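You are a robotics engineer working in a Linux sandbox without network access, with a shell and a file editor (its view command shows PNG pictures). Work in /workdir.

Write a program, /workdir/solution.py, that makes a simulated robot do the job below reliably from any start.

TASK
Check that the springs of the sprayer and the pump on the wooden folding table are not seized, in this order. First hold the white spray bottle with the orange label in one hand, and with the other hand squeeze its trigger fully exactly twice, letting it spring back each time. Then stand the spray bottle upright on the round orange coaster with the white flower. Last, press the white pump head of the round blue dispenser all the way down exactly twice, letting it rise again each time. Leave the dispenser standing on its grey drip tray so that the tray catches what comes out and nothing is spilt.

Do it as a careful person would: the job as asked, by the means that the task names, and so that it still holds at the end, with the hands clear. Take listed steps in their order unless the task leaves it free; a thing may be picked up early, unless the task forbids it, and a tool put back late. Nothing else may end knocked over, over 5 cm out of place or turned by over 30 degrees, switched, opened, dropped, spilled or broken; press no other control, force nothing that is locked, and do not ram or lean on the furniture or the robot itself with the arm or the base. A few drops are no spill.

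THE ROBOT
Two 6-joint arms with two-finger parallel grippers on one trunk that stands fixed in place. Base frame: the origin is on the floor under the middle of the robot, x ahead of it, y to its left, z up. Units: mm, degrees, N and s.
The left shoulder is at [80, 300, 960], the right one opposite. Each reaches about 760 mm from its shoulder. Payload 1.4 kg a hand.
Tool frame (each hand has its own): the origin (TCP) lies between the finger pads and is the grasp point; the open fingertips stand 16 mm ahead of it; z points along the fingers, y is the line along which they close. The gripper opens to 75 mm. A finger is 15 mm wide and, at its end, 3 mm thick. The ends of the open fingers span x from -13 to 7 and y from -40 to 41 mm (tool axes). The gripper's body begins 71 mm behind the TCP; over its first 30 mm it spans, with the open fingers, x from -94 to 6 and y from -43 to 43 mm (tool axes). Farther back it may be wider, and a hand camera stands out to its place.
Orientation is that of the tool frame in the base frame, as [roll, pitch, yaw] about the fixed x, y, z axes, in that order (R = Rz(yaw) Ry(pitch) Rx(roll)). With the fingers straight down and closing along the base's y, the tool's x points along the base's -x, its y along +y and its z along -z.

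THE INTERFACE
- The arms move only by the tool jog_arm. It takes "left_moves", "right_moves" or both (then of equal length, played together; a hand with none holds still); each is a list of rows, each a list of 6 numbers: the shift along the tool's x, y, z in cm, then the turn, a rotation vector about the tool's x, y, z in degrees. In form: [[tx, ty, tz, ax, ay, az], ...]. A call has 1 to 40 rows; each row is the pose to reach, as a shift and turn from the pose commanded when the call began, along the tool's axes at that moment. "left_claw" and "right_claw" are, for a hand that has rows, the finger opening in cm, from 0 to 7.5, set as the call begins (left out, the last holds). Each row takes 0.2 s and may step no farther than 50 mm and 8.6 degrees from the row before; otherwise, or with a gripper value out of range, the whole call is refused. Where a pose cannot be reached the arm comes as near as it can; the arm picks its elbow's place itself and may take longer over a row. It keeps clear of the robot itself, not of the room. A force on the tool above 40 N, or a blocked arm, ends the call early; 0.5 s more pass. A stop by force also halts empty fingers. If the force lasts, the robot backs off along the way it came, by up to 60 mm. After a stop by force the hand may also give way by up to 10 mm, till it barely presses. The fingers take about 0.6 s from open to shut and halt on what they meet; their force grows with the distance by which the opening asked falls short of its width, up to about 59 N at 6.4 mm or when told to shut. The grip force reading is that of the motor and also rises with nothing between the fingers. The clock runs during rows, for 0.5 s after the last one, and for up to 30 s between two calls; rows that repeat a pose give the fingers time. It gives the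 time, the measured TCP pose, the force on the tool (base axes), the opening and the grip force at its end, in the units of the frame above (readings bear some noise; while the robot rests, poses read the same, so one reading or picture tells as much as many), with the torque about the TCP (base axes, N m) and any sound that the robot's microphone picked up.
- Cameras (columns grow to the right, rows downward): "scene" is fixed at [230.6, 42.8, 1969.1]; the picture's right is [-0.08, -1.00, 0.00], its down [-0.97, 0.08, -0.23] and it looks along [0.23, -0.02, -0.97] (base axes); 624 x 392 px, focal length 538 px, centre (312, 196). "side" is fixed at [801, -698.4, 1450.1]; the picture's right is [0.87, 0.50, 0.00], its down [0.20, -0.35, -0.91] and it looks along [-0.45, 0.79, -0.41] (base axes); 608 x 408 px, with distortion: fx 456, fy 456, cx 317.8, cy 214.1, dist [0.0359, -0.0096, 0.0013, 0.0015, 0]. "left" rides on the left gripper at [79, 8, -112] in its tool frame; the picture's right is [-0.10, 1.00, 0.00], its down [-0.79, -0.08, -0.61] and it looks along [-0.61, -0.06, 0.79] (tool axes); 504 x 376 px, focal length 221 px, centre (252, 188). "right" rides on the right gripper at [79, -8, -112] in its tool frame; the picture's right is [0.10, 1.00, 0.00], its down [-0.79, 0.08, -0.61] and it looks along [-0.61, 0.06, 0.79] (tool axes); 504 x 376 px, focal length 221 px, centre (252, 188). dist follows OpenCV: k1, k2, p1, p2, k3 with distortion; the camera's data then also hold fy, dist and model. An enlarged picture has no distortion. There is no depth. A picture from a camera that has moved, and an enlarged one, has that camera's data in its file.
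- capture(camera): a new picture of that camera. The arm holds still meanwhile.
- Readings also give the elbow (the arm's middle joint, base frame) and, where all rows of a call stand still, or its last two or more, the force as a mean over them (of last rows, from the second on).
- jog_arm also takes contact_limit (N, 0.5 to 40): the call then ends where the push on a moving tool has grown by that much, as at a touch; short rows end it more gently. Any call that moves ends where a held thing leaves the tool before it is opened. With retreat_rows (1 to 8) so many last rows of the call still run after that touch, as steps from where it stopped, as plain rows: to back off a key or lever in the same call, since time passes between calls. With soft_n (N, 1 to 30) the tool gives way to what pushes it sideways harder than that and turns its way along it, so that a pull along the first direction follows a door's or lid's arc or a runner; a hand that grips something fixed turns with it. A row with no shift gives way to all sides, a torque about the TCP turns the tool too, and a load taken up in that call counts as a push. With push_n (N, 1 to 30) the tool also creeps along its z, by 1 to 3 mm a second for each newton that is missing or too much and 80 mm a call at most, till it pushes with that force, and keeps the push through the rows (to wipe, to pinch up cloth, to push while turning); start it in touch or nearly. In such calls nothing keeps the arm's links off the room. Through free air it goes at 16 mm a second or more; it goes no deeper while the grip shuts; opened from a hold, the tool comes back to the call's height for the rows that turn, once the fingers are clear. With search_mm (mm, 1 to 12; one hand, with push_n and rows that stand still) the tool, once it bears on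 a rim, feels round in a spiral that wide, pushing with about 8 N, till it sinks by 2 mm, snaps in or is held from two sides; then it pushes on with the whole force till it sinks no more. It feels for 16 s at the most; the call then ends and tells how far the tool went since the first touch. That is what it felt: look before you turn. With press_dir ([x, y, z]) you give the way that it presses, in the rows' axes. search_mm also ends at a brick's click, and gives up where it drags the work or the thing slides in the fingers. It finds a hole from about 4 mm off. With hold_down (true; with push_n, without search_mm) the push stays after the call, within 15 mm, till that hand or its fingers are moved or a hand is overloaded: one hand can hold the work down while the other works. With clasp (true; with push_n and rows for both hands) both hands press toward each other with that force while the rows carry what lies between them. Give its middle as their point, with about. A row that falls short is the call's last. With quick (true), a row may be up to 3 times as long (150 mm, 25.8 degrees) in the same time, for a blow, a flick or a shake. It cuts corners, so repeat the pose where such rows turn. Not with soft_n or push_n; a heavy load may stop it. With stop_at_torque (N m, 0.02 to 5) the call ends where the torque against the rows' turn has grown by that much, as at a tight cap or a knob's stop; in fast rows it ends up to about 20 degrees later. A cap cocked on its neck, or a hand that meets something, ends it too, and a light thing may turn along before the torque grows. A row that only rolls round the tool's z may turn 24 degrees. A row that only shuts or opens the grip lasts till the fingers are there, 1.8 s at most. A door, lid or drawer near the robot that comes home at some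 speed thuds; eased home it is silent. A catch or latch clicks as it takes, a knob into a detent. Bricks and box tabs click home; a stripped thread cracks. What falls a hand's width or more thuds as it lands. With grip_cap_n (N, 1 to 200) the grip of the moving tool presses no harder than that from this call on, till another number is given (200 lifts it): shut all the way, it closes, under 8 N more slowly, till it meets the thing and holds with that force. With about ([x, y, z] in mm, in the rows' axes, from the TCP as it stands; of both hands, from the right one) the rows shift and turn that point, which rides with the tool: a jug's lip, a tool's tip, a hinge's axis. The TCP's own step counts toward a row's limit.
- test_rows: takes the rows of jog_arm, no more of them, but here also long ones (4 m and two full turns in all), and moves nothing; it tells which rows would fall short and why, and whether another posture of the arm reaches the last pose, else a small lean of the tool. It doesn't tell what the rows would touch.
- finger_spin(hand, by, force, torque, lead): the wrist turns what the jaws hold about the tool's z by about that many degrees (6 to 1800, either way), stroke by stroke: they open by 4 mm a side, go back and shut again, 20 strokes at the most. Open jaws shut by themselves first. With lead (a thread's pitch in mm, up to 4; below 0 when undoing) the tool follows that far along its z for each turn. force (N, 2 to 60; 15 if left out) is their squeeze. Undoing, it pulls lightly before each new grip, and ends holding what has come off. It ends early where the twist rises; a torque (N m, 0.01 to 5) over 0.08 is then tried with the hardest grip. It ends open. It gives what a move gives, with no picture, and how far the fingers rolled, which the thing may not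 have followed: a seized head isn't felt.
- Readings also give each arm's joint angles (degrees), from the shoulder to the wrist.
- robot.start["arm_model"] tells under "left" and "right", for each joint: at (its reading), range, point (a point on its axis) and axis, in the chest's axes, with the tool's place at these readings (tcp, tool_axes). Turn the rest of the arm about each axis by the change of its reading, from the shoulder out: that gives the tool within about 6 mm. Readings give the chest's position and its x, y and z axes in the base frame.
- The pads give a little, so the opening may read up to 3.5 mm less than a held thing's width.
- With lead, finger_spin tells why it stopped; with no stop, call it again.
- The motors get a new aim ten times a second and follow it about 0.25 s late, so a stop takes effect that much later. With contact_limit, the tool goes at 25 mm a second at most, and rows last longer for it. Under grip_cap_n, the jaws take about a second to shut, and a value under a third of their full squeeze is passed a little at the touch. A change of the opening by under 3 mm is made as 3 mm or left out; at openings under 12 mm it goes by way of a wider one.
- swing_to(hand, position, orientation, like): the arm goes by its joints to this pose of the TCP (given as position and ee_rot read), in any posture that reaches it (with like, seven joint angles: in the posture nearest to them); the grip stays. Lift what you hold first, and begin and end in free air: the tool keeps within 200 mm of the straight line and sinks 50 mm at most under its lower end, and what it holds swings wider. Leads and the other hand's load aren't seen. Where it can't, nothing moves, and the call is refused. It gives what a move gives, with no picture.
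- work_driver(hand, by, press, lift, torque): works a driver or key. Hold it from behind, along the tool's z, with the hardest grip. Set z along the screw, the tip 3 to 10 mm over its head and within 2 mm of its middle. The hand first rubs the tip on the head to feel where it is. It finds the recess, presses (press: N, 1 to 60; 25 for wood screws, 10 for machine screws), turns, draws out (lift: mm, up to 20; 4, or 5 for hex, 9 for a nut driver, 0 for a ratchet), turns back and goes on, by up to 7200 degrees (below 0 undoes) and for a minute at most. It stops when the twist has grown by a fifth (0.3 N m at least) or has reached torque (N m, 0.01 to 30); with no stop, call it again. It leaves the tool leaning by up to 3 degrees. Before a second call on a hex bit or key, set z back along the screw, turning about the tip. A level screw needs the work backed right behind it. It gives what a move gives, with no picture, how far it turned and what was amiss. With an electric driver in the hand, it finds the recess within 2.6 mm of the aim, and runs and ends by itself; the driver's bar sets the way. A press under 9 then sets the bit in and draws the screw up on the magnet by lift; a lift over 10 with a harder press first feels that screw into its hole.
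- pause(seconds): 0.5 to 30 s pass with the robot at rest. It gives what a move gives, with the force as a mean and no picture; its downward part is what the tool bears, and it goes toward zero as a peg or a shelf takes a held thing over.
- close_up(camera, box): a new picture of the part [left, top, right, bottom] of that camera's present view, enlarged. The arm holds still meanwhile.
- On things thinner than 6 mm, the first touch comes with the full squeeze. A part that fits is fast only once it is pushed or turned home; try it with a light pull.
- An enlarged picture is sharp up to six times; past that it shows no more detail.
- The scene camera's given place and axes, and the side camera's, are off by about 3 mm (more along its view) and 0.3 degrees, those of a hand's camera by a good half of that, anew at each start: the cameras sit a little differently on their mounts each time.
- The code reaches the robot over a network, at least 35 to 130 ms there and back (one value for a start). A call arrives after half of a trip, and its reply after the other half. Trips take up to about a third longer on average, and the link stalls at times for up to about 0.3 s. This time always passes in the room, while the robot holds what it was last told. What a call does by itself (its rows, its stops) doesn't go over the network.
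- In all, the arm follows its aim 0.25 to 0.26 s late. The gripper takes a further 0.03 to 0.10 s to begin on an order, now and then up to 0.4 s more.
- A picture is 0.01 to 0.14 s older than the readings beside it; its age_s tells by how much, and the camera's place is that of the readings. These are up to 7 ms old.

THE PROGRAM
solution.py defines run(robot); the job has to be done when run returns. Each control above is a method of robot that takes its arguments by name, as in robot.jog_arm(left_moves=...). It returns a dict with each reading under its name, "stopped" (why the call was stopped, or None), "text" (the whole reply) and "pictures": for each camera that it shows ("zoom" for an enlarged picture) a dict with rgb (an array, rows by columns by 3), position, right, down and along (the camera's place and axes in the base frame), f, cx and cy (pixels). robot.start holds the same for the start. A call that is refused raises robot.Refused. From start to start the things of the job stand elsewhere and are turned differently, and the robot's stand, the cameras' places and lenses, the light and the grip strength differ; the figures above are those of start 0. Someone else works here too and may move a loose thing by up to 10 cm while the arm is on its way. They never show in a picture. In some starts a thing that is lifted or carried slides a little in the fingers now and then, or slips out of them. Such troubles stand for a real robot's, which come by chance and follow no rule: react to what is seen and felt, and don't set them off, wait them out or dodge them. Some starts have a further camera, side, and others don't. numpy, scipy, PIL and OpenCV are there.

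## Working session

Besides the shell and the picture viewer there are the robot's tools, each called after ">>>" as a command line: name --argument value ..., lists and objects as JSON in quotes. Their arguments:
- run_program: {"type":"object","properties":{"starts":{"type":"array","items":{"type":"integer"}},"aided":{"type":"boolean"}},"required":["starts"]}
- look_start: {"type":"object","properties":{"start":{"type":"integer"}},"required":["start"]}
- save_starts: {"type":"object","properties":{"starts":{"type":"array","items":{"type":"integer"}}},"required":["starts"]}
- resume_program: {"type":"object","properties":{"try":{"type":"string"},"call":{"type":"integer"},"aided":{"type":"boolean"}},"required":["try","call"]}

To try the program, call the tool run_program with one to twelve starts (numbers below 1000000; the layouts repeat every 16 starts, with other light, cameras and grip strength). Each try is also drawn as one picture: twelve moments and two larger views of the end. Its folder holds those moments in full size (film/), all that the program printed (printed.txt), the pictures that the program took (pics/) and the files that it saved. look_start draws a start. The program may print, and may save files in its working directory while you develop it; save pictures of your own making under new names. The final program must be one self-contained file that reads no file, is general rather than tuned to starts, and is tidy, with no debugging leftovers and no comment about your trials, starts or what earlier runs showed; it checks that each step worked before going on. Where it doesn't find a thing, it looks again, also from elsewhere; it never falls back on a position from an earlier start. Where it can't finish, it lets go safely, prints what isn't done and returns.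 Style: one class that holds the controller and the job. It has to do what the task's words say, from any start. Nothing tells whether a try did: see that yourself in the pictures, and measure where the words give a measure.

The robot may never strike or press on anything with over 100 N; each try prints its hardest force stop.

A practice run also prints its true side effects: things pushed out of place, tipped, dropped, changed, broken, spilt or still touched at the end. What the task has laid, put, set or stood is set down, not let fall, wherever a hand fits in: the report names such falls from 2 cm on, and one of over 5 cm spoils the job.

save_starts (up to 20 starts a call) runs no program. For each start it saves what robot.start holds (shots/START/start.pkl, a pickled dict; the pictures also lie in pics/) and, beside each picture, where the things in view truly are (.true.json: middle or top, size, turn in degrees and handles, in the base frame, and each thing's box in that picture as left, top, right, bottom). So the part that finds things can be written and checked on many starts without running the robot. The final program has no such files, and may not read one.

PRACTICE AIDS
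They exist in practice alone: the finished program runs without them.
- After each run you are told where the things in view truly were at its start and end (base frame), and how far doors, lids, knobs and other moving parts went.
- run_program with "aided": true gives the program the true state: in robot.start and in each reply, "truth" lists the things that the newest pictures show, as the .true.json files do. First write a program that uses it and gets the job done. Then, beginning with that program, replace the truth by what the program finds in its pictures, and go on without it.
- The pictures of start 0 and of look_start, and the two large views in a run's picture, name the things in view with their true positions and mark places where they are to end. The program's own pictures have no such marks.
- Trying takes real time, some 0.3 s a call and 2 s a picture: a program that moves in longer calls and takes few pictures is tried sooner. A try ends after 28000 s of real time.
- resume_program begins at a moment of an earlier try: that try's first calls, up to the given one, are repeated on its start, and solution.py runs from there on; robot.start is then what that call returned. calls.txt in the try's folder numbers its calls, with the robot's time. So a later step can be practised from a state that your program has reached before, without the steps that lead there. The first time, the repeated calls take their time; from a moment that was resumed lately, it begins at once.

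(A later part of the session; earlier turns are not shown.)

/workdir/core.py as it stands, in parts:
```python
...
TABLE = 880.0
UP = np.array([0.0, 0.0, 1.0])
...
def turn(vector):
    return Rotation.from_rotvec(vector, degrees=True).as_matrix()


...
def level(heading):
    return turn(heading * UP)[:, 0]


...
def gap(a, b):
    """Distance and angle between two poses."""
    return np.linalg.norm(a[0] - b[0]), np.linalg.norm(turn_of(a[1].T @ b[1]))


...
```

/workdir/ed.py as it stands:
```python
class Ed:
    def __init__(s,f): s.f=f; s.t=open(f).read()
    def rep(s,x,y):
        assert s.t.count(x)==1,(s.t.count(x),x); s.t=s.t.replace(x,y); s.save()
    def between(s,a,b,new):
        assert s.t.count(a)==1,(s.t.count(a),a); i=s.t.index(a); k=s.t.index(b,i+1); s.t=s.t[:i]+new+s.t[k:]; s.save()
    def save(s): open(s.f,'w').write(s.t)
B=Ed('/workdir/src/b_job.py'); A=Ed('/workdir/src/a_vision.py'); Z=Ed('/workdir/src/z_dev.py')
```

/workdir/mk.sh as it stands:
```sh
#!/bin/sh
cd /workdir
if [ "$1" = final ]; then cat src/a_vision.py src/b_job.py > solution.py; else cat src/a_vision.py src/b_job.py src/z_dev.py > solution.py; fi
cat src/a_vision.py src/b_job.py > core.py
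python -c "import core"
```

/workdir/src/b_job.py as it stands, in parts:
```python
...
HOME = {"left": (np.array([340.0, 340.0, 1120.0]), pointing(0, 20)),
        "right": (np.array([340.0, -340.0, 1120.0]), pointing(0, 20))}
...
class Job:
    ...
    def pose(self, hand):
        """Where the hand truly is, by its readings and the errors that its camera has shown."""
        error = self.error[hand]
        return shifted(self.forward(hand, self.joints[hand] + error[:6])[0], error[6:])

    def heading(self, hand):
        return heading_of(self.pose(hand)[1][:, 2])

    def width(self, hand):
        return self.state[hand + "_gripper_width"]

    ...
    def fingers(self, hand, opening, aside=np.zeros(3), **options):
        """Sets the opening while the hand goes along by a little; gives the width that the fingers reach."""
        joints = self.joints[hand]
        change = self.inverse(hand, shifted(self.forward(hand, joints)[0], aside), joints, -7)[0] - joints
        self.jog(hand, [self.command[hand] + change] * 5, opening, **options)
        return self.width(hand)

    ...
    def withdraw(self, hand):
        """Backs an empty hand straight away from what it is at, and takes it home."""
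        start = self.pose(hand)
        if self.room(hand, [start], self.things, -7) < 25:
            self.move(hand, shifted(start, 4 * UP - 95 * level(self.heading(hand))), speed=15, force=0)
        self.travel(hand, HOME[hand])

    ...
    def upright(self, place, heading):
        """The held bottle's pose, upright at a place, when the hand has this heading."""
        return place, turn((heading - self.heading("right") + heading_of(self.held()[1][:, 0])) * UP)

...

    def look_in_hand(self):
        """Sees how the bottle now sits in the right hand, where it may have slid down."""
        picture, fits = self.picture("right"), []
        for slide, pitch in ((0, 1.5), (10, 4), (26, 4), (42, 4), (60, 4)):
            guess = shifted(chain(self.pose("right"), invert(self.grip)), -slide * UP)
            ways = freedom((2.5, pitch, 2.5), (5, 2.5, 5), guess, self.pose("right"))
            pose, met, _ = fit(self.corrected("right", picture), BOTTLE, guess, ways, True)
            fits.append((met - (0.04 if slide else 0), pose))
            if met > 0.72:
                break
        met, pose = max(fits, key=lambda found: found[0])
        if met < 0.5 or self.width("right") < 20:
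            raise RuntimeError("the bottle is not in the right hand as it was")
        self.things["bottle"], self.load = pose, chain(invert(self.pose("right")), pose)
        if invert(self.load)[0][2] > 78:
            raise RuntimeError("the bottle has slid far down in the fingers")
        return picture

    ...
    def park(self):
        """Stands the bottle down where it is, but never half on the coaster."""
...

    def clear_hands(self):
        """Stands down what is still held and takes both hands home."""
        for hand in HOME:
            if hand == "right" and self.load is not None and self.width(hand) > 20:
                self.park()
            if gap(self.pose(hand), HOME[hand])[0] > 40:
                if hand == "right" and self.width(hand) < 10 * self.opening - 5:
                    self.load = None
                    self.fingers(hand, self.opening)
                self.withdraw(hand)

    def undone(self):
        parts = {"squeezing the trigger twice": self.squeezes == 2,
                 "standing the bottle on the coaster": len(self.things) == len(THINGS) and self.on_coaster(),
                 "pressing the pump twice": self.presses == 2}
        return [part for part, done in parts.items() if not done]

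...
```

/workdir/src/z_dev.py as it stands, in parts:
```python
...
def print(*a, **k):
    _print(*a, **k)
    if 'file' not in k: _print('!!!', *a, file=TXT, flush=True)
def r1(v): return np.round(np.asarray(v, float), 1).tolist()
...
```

View /workdir/runs/034_start20015/film.png

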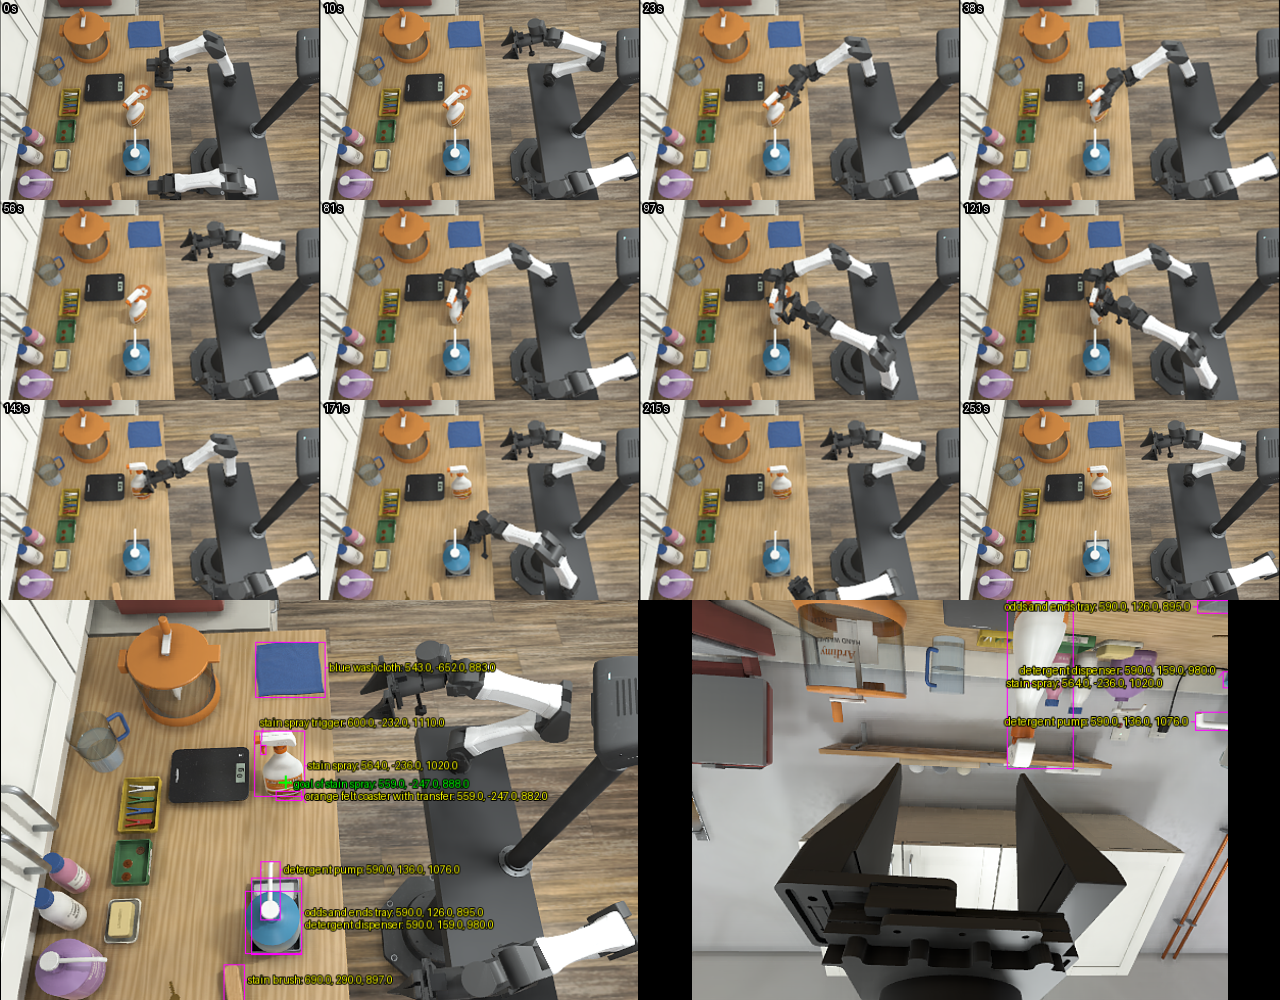

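```bash
cd /workdir && grep -v "^ *fit" runs/034_start9019/dev.txt | sed -n 1,75p | cut -c1-170
```

```text
        TRUE stain spray [514.0, -21.0, 1015.0, 170.0, 0]
        TRUE orange felt co [596.0, -272.0, 882.0, -86.0, 0]
        TRUE odds and ends  [620.0, 215.0, 895.0, 90.0, 0]
        TRUE detergent disp [620.0, 240.0, 980.0, 0.0, 0]
  1   1.3 L  [386.1, 299.7, 996.5] h-154 t89.8 b-0.6 F [-1, -1, -2] w 74.9 0.0  
  2   3.9 L  [336.1, 339.5, 1119.7] h0 t20.3 b0.1 F [2, -2, 5] w 74.9 0.0  
  3   5.0 R  [388.1, -298.6, 995.6] h72 t89.7 b-0.9 F [-2, 0, -3] w 74.9 0.0  
  4   7.6 R  [335.6, -338.7, 1117.7] h0 t20.8 b0.0 F [2, 2, 4] w 74.9 0.2  
   ALIGN {'scene': [0.0, 0.0, 0.0], 'side': [6.0, 9.1, 0.0]} {'scene': 1.0, 'right': 1.0, 'left': 1.0, 'side': 1.47}
=== CLEAR
 16  14.9 R fingers<grasp [335.6, -338.7, 1117.7] h-0 t20.8 b0.0 F [1, 1, 3] w 74.9 0.1  
 17  17.6 R travel<grasp [353.5, 6.8, 1002.3] h-10 t23.3 b0.4 F [0, -9, -2] w 74.9 0.0  
 20  20.9 R grasp<work_bottle [424.6, -6.0, 948.6] h-11 t22.9 b0.3 F [-1, -1, 3] w 74.9 0.0  
 22  22.2 R creep<enter [432.1, -7.8, 943.9] h-11 t23.0 b0.4 F [0, 2, 2] w 74.9 0.0  
 23  23.4 R creep<enter [443.5, -9.1, 945.8] h-10 t23.1 b0.7 F [-3, -3, 0] w 74.9 0.1  
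 24  24.4 R creep<enter [453.7, -9.9, 943.9] h-11 t22.8 b0.5 F [-4, -4, 0] w 74.9 0.0  
 25  25.4 R creep<enter [465.2, -10.4, 945.1] h-10 t22.4 b-0.5 F [-4, -4, 0] w 74.9 0.0  
 26  26.5 R creep<enter [470.4, -17.5, 937.8] h-11 t23.7 b0.2 F [-5, -7, 0] w 74.9 0.2  
 27  27.6 R creep<enter [483.2, -16.5, 942.3] h-11 t23.0 b0.5 F [-5, -4, 1] w 74.9 0.1  
 28  28.8 R creep<enter [492.3, -17.5, 939.9] h-11 t22.7 b0.4 F [-3, -2, 0] w 74.9 0.0  
 29  30.0 R creep<enter [503.1, -20.6, 938.3] h-11 t23.0 b0.3 F [-2, -3, 1] w 74.9 0.0  
 30  31.0 R creep<enter [513.9, -21.6, 938.3] h-10 t22.7 b-0.1 F [-2, -2, 0] w 74.9 0.0  
 31  33.2 R fingers<grasp [514.0, -21.7, 938.7] h-10 t22.6 b-0.2 F [-4, -5, 0] w 56.3 45.3  
 32  34.8 R lift<grasp [513.2, -22.8, 951.3] h-10 t23.8 b7.7 F [6, 6, -10] w 56.3 45.2  
        TRUE stain spray [514.0, -20.0, 1023.0, 170.0, 1]
 33  35.5 R lift<grasp [513.4, -21.7, 960.3] h-10 t23.2 b8.5 F [0, 0, -12] w 56.3 45.2  
        TRUE stain spray [514.0, -21.0, 1033.0, 170.0, 1]
 35  37.8 R bring<present_bottle [536.2, -13.7, 1050.1] h4 t9.3 b0.0 F [-2, -2, -1] w 31.5 45.6 stopped in row 5 (right hand): the held thing left the tool; the commanded
        TRUE stain spray [518.0, -12.0, 1016.0, -178.0, 6]
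!!! Trying again: the right arm was stopped: stopped in row 5 (right hand): the held thing left the tool; the commanded pose is now the measured one.
=== CLEAR
 36  40.8 R set_down<park [576.1, 8.9, 1049.5] h0 t22.7 b0.0 F [-6, -6, 0] w 31.5 44.8  
        TRUE stain spray [549.0, 8.0, 1021.0, 179.0, 14]
 37  41.6 R set_down<park [575.3, 11.0, 1049.7] h0 t22.7 b-0.0 F [-8, -8, 0] w 31.5 44.7  
 38  42.4 R set_down<park [575.6, 10.2, 1051.2] h1 t22.7 b-0.0 F [4, 3, 1] w 31.5 44.6  
 39  43.2 R set_down<park [575.9, 9.8, 1051.1] h0 t22.7 b-0.1 F [-1, 0, -1] w 31.5 44.8  
 40  45.1 R fingers<let_go [575.4, 10.3, 1050.8] h1 t22.9 b0.1 F [0, 0, -3] w 74.9 0.1  
        TRUE stain spray [549.0, 18.0, 1021.0, 178.0, 15]
 41  46.3 R creep<let_go [573.7, 10.6, 1051.6] h1 t21.6 b-0.6 F [5, 3, 4] w 74.9 0.1  
 42  47.9 R creep<let_go [571.1, 9.4, 1034.5] h1 t22.2 b-1.2 F [-2, -1, -1] w 74.9 0.1  
        TRUE stain spray [549.0, 22.0, 1020.0, 178.0, 15]
 43  49.3 R creep<let_go [566.4, 8.5, 1019.5] h1 t23.0 b-1.2 F [3, 3, 2] w 74.9 0.2  
 44  50.5 R creep<let_go [565.1, 6.5, 1012.8] h1 t22.5 b-1.6 F [5, 5, 2] w 74.9 0.1  
        TRUE stain spray [552.0, 23.0, 1020.0, 178.0, 16]
 45  51.7 R creep<let_go [560.0, 6.9, 996.9] h1 t23.2 b-1.4 F [3, 2, 2] w 74.9 0.1  
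        TRUE stain spray [546.0, 23.0, 1020.0, 178.0, 14]
 46  52.7 R creep<let_go [557.4, 2.9, 985.7] h1 t23.6 b-0.7 F [4, 5, 2] w 74.9 0.0  
        TRUE stain spray [537.0, 18.0, 1019.0, 178.0, 10]
 47  53.6 R creep<let_go [557.2, 2.1, 985.2] h1 t22.2 b-0.9 F [4, 5, 2] w 74.9 0.7  
 48  55.0 R creep<let_go [557.9, 3.0, 980.8] h1 t20.7 b-2.4 F [1, 2, 4] w 74.9 0.6  
        TRUE stain spray [536.0, 16.0, 1018.0, 173.0, 7]
 49  56.6 R creep<let_go [550.9, 2.3, 964.3] h2 t22.4 b-2.6 F [-1, 0, 4] w 74.9 0.9  
        TRUE stain spray [536.0, 13.0, 1017.0, 173.0, 3]
 50  58.0 R creep<let_go [549.5, 0.8, 957.0] h1 t21.8 b-3.0 F [-1, 0, 7] w 74.9 0.0  
 51  59.4 R creep<let_go [547.7, -0.5, 945.6] h1 t21.7 b-3.7 F [-2, 1, 7] w 74.9 0.5  
        TRUE stain spray [539.0, 10.0, 1015.0, 174.0, 0]
 52  61.4 R withdraw<clear_hands [455.6, -1.9, 955.4] h1 t21.0 b-0.4 F [4, 4, -1] w 74.9 0.1  
        TRUE stain spray [536.0, 8.0, 1015.0, -179.0, 0]
 53  64.0 R travel<withdraw [338.7, -340.8, 1117.1] h0 t19.8 b-0.3 F [0, 2, -3] w 74.9 0.1  
 58  67.4 R fingers<grasp [338.8, -340.6, 1117.0] h0 t19.8 b-0.1 F [0, 0, 0] w 74.9 0.0  
 59  70.0 R travel<grasp [374.3, 5.1, 1001.7] h1 t22.7 b-0.7 F [-2, -6, -2] w 74.9 0.1  
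 62  73.0 R grasp<work_bottle [439.5, 1.4, 940.9] h1 t23.7 b-0.3 F [-3, -2, 2] w 74.9 0.1  
 64  74.4 R creep<enter [452.9, 4.6, 946.0] h1 t23.2 b-0.1 F [-3, -2, 0] w 74.9 0.1  
 65  75.6 R creep<enter [463.2, 4.2, 945.2] h1 t23.3 b0.4 F [-4, -3, 1] w 74.9 0.1  
 66  76.8 R creep<enter [473.2, 5.4, 945.4] h1 t23.0 b0.5 F [-4, -4, 2] w 74.9 0.0  
 67  77.9 R creep<enter [484.3, 5.6, 942.8] h1 t22.8 b0.3 F [-6, -4, 0] w 74.9 0.0  
 68  78.9 R creep<enter [491.5, 3.7, 938.9] h1 t23.2 b0.2 F [-8, -6, 0] w 74.9 0.0  
 69  80.1 R creep<enter [504.4, 6.0, 942.9] h1 t22.8 b0.2 F [-4, -3, 0] w 74.9 0.1  
 70  81.1 R creep<enter [514.6, 5.1, 938.7] h1 t23.0 b0.1 F [-4, -3, 0] w 74.9 0.2  
 71  82.1 R creep<enter [523.6, 6.6, 939.2] h1 t22.9 b-0.0 F [-6, -4, 0] w 74.9 0.1  
 72  83.3 R creep<enter [533.3, 4.5, 936.8] h1 t23.0 b-0.2 F [-7, -5, 1] w 74.9 0.1  
 73  85.4 R fingers<grasp [534.2, 5.4, 937.5] h1 t23.3 b0.5 F [-3, -4, 0] w 56.3 45.4  
 74  86.8 R lift<grasp [534.6, 4.1, 952.3] h1 t24.2 b7.6 F [-4, -4, -13] w 56.3 45.1  
        TRUE stain spray [536.0, 9.0, 1025.0, -179.0, 2]
 75  87.6 R lift<grasp [535.5, 8.0, 965.0] h2 t22.6 b6.8 F [4, 3, -11] w 56.7 46.2  
```

```bash
cd /workdir && for f in $(grep -l -E "left the tool|slid far|not in the right hand" runs/02[5-9]*/dev.txt runs/03*/dev.txt); do echo "#### $f"; grep -v "^ *fit" $f | awk '/!!! Trying again: the (right arm was|bottle has slid|bottle is not in)/{for(i=3;i>0;i--)print substr(b[(NR-i)%8],1,125); print substr($0,1,60); c=5; next} {b[NR%8]=$0} c>0&&!/CLEAR/{print substr($0,1,125); c--}' | head -24; done 2>&1 | head -190
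```

```text
#### runs/026_start23/dev.txt
149 153.1 R grasp<work_bottle [514.4, -90.0, 968.6] h53 t23.9 b3.3 F [0, 0, 0] w 55.6 32.4  
        TRUE stain spray [507.0, -91.0, 1019.0, 53.0, 7]
150 153.8 R grasp<work_bottle [514.0, -89.0, 967.6] h53 t23.8 b1.2 F [-3, -2, 4] w 55.6 32.5  
!!! Trying again: the bottle is not in the right hand as it 
152 155.7 R set_down<clear_hands [525.7, -81.6, 964.8] h54 t21.3 b-2.6 F [-5, -2, 5] w 55.6 33.2  
        TRUE stain spray [517.0, -85.0, 1018.0, 54.0, 5]
153 156.7 R set_down<clear_hands [527.0, -81.8, 963.4] h54 t21.2 b-5.4 F [-8, -3, 8] w 55.6 32.6  
154 157.8 R set_down<clear_hands [526.9, -81.5, 963.9] h54 t21.2 b-4.5 F [-5, -2, 6] w 55.6 32.6  
155 159.0 R set_down<clear_hands [527.2, -81.2, 964.3] h54 t21.2 b-3.7 F [-6, -2, 7] w 55.6 32.3  
#### runs/028_start18/dev.txt
        TRUE stain spray [643.0, -138.0, 1020.0, 48.0, 6]
 27  31.9 R lift<grasp [634.3, -154.5, 958.9] h50 t31.0 b0.0 F [-5, 0, 0] w 58.8 0.1 stopped in row 1 (right hand): the arm w
        TRUE stain spray [630.0, -151.0, 1020.0, 50.0, 8]
!!! Trying again: the right arm was stopped: stopped in row 
 28  33.5 R set_down<park [646.4, -147.2, 954.0] h51 t25.3 b-4.5 F [0, -1, 8] w 56.0 32.4  
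        TRUE stain spray [638.0, -147.0, 1016.0, 52.0, 2]
 29  34.5 R set_down<park [641.5, -148.1, 957.4] h50 t28.9 b-5.2 F [-1, 1, 0] w 56.0 32.8  
        TRUE stain spray [636.0, -145.0, 1018.0, 51.0, 5]
 30  35.7 R set_down<park [640.4, -150.5, 958.8] h50 t29.6 b-2.7 F [4, 1, 0] w 56.0 32.4  
 55  67.0 R lift<grasp [624.5, -164.3, 965.6] h51 t29.7 b5.0 F [-13, 1, -6] w 56.0 31.3  
 56  67.8 R lift<grasp [624.2, -165.2, 965.5] h51 t29.5 b4.0 F [3, 0, 0] w 56.0 31.0  
 57  68.6 R lift<grasp [624.7, -161.5, 964.6] h51 t29.2 b2.5 F [-6, -1, 0] w 56.0 31.4  
!!! Trying again: the bottle has slid far down in the finger
 59  71.0 R set_down<park [618.5, -173.5, 962.1] h52 t21.3 b2.5 F [5, 1, -1] w 56.0 31.4  
        TRUE stain spray [613.0, -173.0, 1017.0, 54.0, 3]
 60  71.8 R set_down<park [619.0, -172.3, 961.2] h52 t21.6 b1.9 F [-12, 0, -4] w 56.0 32.0  
 61  72.6 R set_down<park [619.2, -172.4, 961.2] h52 t21.8 b1.4 F [-3, -1, -1] w 56.0 31.5  
 62  73.4 R set_down<park [619.0, -172.0, 960.4] h52 t21.6 b0.1 F [2, -2, 4] w 56.0 31.5  
#### runs/028_start23/dev.txt
        TRUE stain spray [521.0, -78.0, 1036.0, -5.0, 3]
 46  53.9 R bring<present_bottle [516.7, -83.9, 961.6] h53 t27.7 b5.2 F [-9, -1, -7] w 57.0 31.7  
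        TRUE stain spray [591.0, 6.0, 933.0, -119.0, 97]
!!! Trying again: the bottle is not in the right hand as it 
 48  56.7 R set_down<park [533.7, -75.3, 952.3] h53 t25.8 b1.4 F [-7, -2, 1] w 57.0 31.0  
        TRUE stain spray [609.0, 15.0, 931.0, -91.0, 94]
 49  57.6 R set_down<park [525.2, -82.7, 955.2] h53 t30.1 b-0.1 F [-2, 0, -5] w 57.0 30.8  
        TRUE stain spray [599.0, 8.0, 931.0, -119.0, 95]
 50  58.4 R set_down<park [522.1, -84.5, 955.2] h53 t30.9 b0.3 F [1, 0, -4] w 57.0 30.4  
#### runs/029_start18/dev.txt
        TRUE stain spray [637.0, -139.0, 1022.0, 50.0, 2]
 28  32.0 R lift<grasp [641.6, -142.4, 979.2] h50 t21.7 b6.4 F [-10, -2, -3] w 55.6 50.8  
        TRUE stain spray [631.0, -144.0, 1025.0, 47.0, 7]
!!! Trying again: the bottle has slid far down in the finger
 30  34.1 R set_down<park [639.3, -148.5, 970.0] h51 t15.3 b5.9 F [7, 1, 0] w 55.6 51.1  
        TRUE stain spray [626.0, -153.0, 1015.0, 48.0, 0]
 31  35.1 R set_down<park [639.0, -149.0, 969.7] h51 t15.9 b3.7 F [-3, 1, -1] w 55.6 51.2  
 32  36.1 R set_down<park [637.7, -149.4, 968.5] h50 t16.1 b1.6 F [7, 1, 0] w 55.6 51.3  
 33  36.9 R set_down<park [637.6, -148.8, 967.8] h50 t16.2 b0.0 F [8, -1, 1] w 55.6 50.6  
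        TRUE stain spray [624.0, -154.0, 1022.0, 49.0, 2]
 57  66.9 R lift<grasp [631.1, -155.8, 969.0] h48 t22.0 b6.6 F [8, 0, -7] w 57.4 0.2  
        TRUE stain spray [622.0, -157.0, 1017.0, 49.0, 3]
!!! Trying again: the bottle has slid far down in the finger
 59  68.4 R set_down<park [633.4, -157.9, 967.7] h49 t19.0 b6.0 F [5, 0, -2] w 55.3 51.4  
        TRUE stain spray [622.0, -160.0, 1016.0, 49.0, 1]
 60  69.4 R set_down<park [633.0, -158.1, 968.2] h49 t19.3 b3.1 F [4, 0, -7] w 55.3 50.7  
 61  70.2 R set_down<park [631.9, -158.8, 967.5] h49 t19.9 b1.7 F [-2, 0, -6] w 55.3 51.4  
 62  71.3 R set_down<park [629.3, -159.7, 966.5] h49 t20.0 b-0.2 F [4, 2, -2] w 55.3 51.6  
#### runs/029_start23/dev.txt
 26  28.6 R fingers<grasp [508.6, -77.2, 939.3] h2 t22.8 b0.1 F [-5, -3, 0] w 56.3 54.0  
 27  30.2 R lift<grasp [511.9, -77.2, 973.6] h3 t21.2 b5.9 F [7, 0, -15] w 57.0 0.7  
        TRUE stain spray [503.0, -79.0, 1018.0, 2.0, 4]
!!! Trying again: the bottle has slid far down in the finger
 29  32.3 R set_down<park [503.9, -74.0, 971.7] h2 t17.2 b6.0 F [4, 2, -6] w 54.9 53.8  
        TRUE stain spray [492.0, -76.0, 1015.0, 2.0, 1]
 30  33.2 R set_down<park [504.3, -77.2, 970.6] h2 t17.0 b3.9 F [4, 4, -4] w 54.9 54.0  
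 31  34.2 R set_down<park [503.6, -75.2, 969.1] h3 t17.2 b2.0 F [-2, -2, 0] w 54.9 53.5  
 32  35.2 R set_down<park [503.9, -76.4, 968.7] h2 t17.3 b0.4 F [-3, -2, 3] w 54.9 54.0  
#### runs/030_start2001/dev.txt
        TRUE stain spray [650.0, -92.0, 1019.0, 73.0, 8]
 25  30.4 R turn_bottle<work_bottle [629.1, -87.9, 1183.6] h2 t-2.4 b0.0 F [1, 1, 1] w 0.0 38.4 stopped in row 1 (right hand)
        TRUE stain spray [636.0, -104.0, 1015.0, 76.0, 1]
!!! Trying again: the right arm was stopped: stopped in row 
 26  32.4 R fingers<clear_hands [629.3, -88.2, 1182.5] h2 t-2.5 b-0.2 F [3, 0, 2] w 49.6 0.0  
 27  34.5 R withdraw<clear_hands [534.0, -94.0, 1185.2] h3 t-2.1 b0.4 F [6, 3, 4] w 49.6 0.0  
 28  36.8 R travel<withdraw [339.5, -340.3, 1120.1] h0 t20.2 b0.2 F [1, 1, 2] w 49.6 0.1  
 33  40.4 R fingers<grasp [339.6, -340.3, 1120.2] h0 t20.2 b0.0 F [1, 1, 0] w 49.6 0.0  
 34  42.9 R travel<grasp [506.2, -59.3, 1081.5] h-14 t10.1 b-0.3 F [-5, -6, -2] w 49.6 0.1  
        TRUE stain spray [638.0, -101.0, 1028.0, 66.0, 2]
 75  93.9 R lift<grasp [639.1, -99.3, 972.6] h65 t22.5 b6.5 F [-6, 0, -9] w 55.3 55.6  
        TRUE stain spray [635.0, -109.0, 1019.0, 64.0, 6]
!!! Trying again: the bottle has slid far down in the finger
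 77  96.2 R set_down<park [639.3, -106.5, 970.6] h65 t15.8 b5.4 F [10, 1, -5] w 55.3 54.2  
        TRUE stain spray [634.0, -121.0, 1015.0, 64.0, 1]
 78  97.3 R set_down<park [639.0, -107.7, 969.2] h65 t16.5 b2.8 F [6, 1, -5] w 55.3 55.2  
 79  98.1 R set_down<park [638.2, -108.4, 968.5] h65 t17.3 b2.4 F [-6, 0, -6] w 55.3 55.3  
 80  99.1 R set_down<park [637.3, -108.4, 967.6] h65 t16.8 b-0.3 F [9, 1, -1] w 55.3 55.0  
#### runs/030_start6005/dev.txt
 26  28.6 R fingers<grasp [535.3, 26.0, 937.1] h6 t23.1 b0.4 F [-4, -2, 1] w 56.4 54.1  
 27  30.0 R lift<grasp [539.7, 25.7, 971.4] h6 t22.0 b6.6 F [-1, 1, -9] w 57.4 0.1  
        TRUE stain spray [535.0, 23.0, 1022.0, 7.0, 5]
!!! Trying again: the bottle has slid far down in the finger
 29  31.9 R set_down<park [533.9, 26.4, 964.5] h6 t17.7 b6.7 F [5, 5, 0] w 55.1 54.2  
        TRUE stain spray [527.0, 22.0, 1015.0, 6.0, 2]
 30  32.8 R set_down<park [534.8, 23.9, 963.9] h6 t17.5 b3.9 F [6, 8, 1] w 55.1 54.2  
 31  33.8 R set_down<park [533.1, 26.0, 963.0] h6 t17.7 b1.8 F [0, 0, 0] w 55.1 54.2  
 32  34.8 R set_down<park [532.6, 25.9, 962.5] h6 t17.9 b0.2 F [2, 2, -1] w 55.1 54.2  
#### runs/030_start7014/dev.txt
        TRUE stain spray [552.0, -63.0, 1028.0, 51.0, 1]
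130 148.9 R lift<grasp [546.9, -65.0, 970.4] h52 t21.6 b6.3 F [9, 4, -7] w 57.1 0.1  
        TRUE stain spray [547.0, -67.0, 1019.0, 54.0, 5]
!!! Trying again: the bottle has slid far down in the finger
132 150.7 R set_down<park [545.3, -69.9, 967.9] h52 t16.9 b6.0 F [8, 2, -7] w 55.1 46.1  
        TRUE stain spray [543.0, -76.0, 1015.0, 53.0, 1]
133 151.7 R set_down<park [544.5, -70.4, 966.8] h52 t17.3 b3.8 F [8, 2, -5] w 55.1 45.8  
134 152.7 R set_down<park [543.9, -71.0, 965.8] h52 t17.3 b1.6 F [8, 3, -4] w 55.1 46.2  
135 153.5 R set_down<park [540.7, -71.4, 965.3] h52 t17.6 b0.2 F [7, 2, -2] w 55.1 45.8  
#### runs/031_start6005/dev.txt
 26  29.5 R fingers<grasp [535.8, 25.6, 938.2] h6 t23.0 b0.2 F [-6, -4, 0] w 56.4 53.9  
 27  31.0 R lift<grasp [539.7, 25.3, 977.9] h6 t21.1 b5.9 F [-1, 0, -11] w 57.1 0.1  
        TRUE stain spray [536.0, 22.0, 1022.0, 5.0, 9]
!!! Trying again: the bottle has slid far down in the finger
 29  33.5 R set_down<park [522.6, 27.7, 972.0] h6 t13.4 b6.3 F [7, 4, -7] w 55.1 54.1  
        TRUE stain spray [515.0, 22.0, 1016.0, 5.0, 2]
 30  34.5 R set_down<park [524.2, 25.5, 969.7] h6 t12.9 b4.3 F [-4, -4, -2] w 55.1 53.6  
 31  35.5 R set_down<park [524.2, 25.7, 969.0] h6 t12.7 b2.0 F [-2, 0, 0] w 55.1 54.0  
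 32  36.4 R set_down<park [523.9, 26.0, 968.6] h6 t12.6 b-0.0 F [0, 0, 3] w 55.1 54.1  
        TRUE stain spray [515.0, 19.0, 1030.0, 5.0, 2]
 59  70.6 R lift<grasp [518.4, 24.2, 969.2] h6 t22.1 b6.7 F [0, 0, -8] w 57.4 0.0  
        TRUE stain spray [512.0, 19.0, 1018.0, 6.0, 5]
!!! Trying again: the bottle has slid far down in the finger
 61  72.5 R set_down<park [513.1, 24.5, 966.6] h6 t17.5 b6.5 F [6, 5, -5] w 55.1 53.7  
        TRUE stain spray [503.0, 18.0, 1015.0, 5.0, 0]
 62  73.5 R set_down<park [512.3, 24.6, 966.3] h6 t18.0 b4.5 F [2, 0, -8] w 55.1 54.0  
 63  74.4 R set_down<park [512.0, 23.9, 965.2] h6 t17.5 b1.4 F [4, 4, -1] w 55.1 54.1  
 64  75.3 R set_down<park [511.8, 23.3, 964.3] h5 t17.7 b-0.3 F [0, -1, 0] w 55.1 53.9  
 89 106.0 R fingers<grasp [501.4, 21.3, 938.7] h5 t23.0 b0.3 F [-4, -2, 2] w 56.4 54.4  
 90 108.1 R lift<grasp [500.8, 17.7, 968.6] h4 t22.7 b7.0 F [1, 1, -1] w 55.1 54.1  
        TRUE stain spray [498.0, 14.0, 1021.0, 5.0, 5]
!!! Trying again: the bottle has slid far down in the finger
 92 110.0 R set_down<park [494.8, 18.1, 964.1] h4 t18.3 b7.1 F [4, 5, -1] w 55.1 54.2  
        TRUE stain spray [490.0, 12.0, 1015.0, 4.0, 1]
#### runs/034_start20015/dev.txt
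 30  33.1 R fingers<grasp [593.0, -93.4, 938.5] h47 t23.2 b0.3 F [-4, -2, 1] w 56.7 49.8  
 31  34.9 R lift<grasp [599.6, -88.3, 1006.8] h47 t17.0 b3.1 F [1, -1, 0] w 50.4 49.8  
        TRUE stain spray [589.0, -96.0, 1018.0, -134.0, 6]
!!! Trying again: the bottle has slid far down in the finger
 33  37.7 R set_down<park [592.4, -96.8, 1005.0] h46 t11.8 b2.7 F [6, 2, 0] w 50.2 49.2  
        TRUE stain spray [579.0, -103.0, 1016.0, -134.0, 1]
 34  38.5 R set_down<park [591.7, -97.1, 1004.1] h46 t11.5 b1.1 F [7, 3, -1] w 50.2 49.3  
 35  39.3 R set_down<park [590.9, -94.9, 1004.3] h46 t11.5 b0.4 F [5, 1, 0] w 50.2 49.5  
 36  40.1 R set_down<park [590.9, -95.2, 1003.9] h46 t11.5 b-0.4 F [2, 1, 0] w 50.2 48.8  
#### runs/034_start9019/dev.txt
        TRUE stain spray [514.0, -21.0, 1033.0, 170.0, 1]
 35  37.8 R bring<present_bottle [536.2, -13.7, 1050.1] h4 t9.3 b0.0 F [-2, -2, -1] w 31.5 45.6 stopped in row 5 (right hand)
        TRUE stain spray [518.0, -12.0, 1016.0, -178.0, 6]
!!! Trying again: the right arm was stopped: stopped in row 
 36  40.8 R set_down<park [576.1, 8.9, 1049.5] h0 t22.7 b0.0 F [-6, -6, 0] w 31.5 44.8  
        TRUE stain spray [549.0, 8.0, 1021.0, 179.0, 14]
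 37  41.6 R set_down<park [575.3, 11.0, 1049.7] h0 t22.7 b-0.0 F [-8, -8, 0] w 31.5 44.7  
 38  42.4 R set_down<park [575.6, 10.2, 1051.2] h1 t22.7 b-0.0 F [4, 3, 1] w 31.5 44.6  
 39  43.2 R set_down<park [575.9, 9.8, 1051.1] h0 t22.7 b-0.1 F [-1, 0, -1] w 31.5 44.8  
```

```bash
cd /workdir && cat > e3.py <<'E'
from ed import *
B.between('    def clear_hands(self):','    def undone(self):','''    def clear_hands(self):
        """Stands down what is still held and takes both hands home."""
        if self.load is not None and self.has_slipped():
            self.things["bottle"] = self.upright(np.r_[self.pose("right")[0][:2], TABLE], self.heading("right"))
            self.load = None
        for hand in HOME:
            if hand == "right" and self.load is not None:
                self.park()
            if gap(self.pose(hand), HOME[hand])[0] > 40:
                if hand == "right" and self.width(hand) < 10 * self.opening - 5:
                    self.fingers(hand, self.opening)
                self.withdraw(hand)

''')
B.rep('''    def look_in_hand(self):''','''    def has_slipped(self):
        """Whether the fingers are empty, or the arm has sprung up as it does without the bottle's weight."""
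        return self.width("right") < 20 or self.pose("right")[0][2] > TABLE + self.grip[0][2] + 80

    def look_in_hand(self):''')
B.rep('''        if met < 0.5 or self.width("right") < 20:''','''        if met < 0.5 or self.has_slipped():''')
E
python e3.py && ./mk.sh && sed -n 1,60p runs/034_start9019/calls.txt | cut -c1-100 | sed -n 28,42p
```

```text
28 28.8 s jog_arm
29 30.0 s jog_arm
30 31.0 s jog_arm
31 33.2 s jog_arm
32 34.8 s jog_arm
33 35.5 s jog_arm
34 35.6 s capture
35 37.8 s jog_arm
36 40.8 s jog_arm
37 41.6 s jog_arm
38 42.4 s jog_arm
39 43.2 s jog_arm
40 45.1 s jog_arm
41 46.3 s jog_arm
42 47.9 s jog_arm
```

```bash
cd /workdir && cp src/z_dev.py z_dev_plain.py && cat >> src/z_dev.py <<'E'
_Dev = Dev
class Dev(_Dev):
    def __init__(s, robot):
        s.rng = np.random.default_rng(int(robot.start['pictures']['scene']['rgb'].sum()))
        robot.start['pictures'].pop('side', None)
        super().__init__(robot); s.faked = set(); s.skip = set()
    def fake(s, name, skip=False):
        if name in s.faked: return
        s.faked.add(name); d = s.rng.uniform(35, 95) * level(s.rng.uniform(0, 360)); a = s.rng.uniform(-15, 15) * (name == 'bottle')
        p = s.things[name]; s.things[name] = p[0] + d, turn(a * UP) @ p[1]
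        if skip: s.skip.add(name)
        print('FAKE', name, r1(d), round(a), 'skip' if skip else '')
    def work_bottle(s): s.fake('bottle', s.rng.random() < 0.6); super().work_bottle()
    def ease_back(s): s.fake('dispenser'); super().ease_back()
    def locate(s, name, cams):
        p = super().locate(name, cams)
        if name == 'coaster' and p is not None and sys._getframe(1).f_code.co_name == 'stand_bottle':
            s.things[name] = p; s.fake(name); return s.things[name]
        return p
    def confirm(s, name):
        if name in s.skip: s.skip.discard(name); return
        super().confirm(name)
E
./mk.sh && echo ok
```

```text
ok
```

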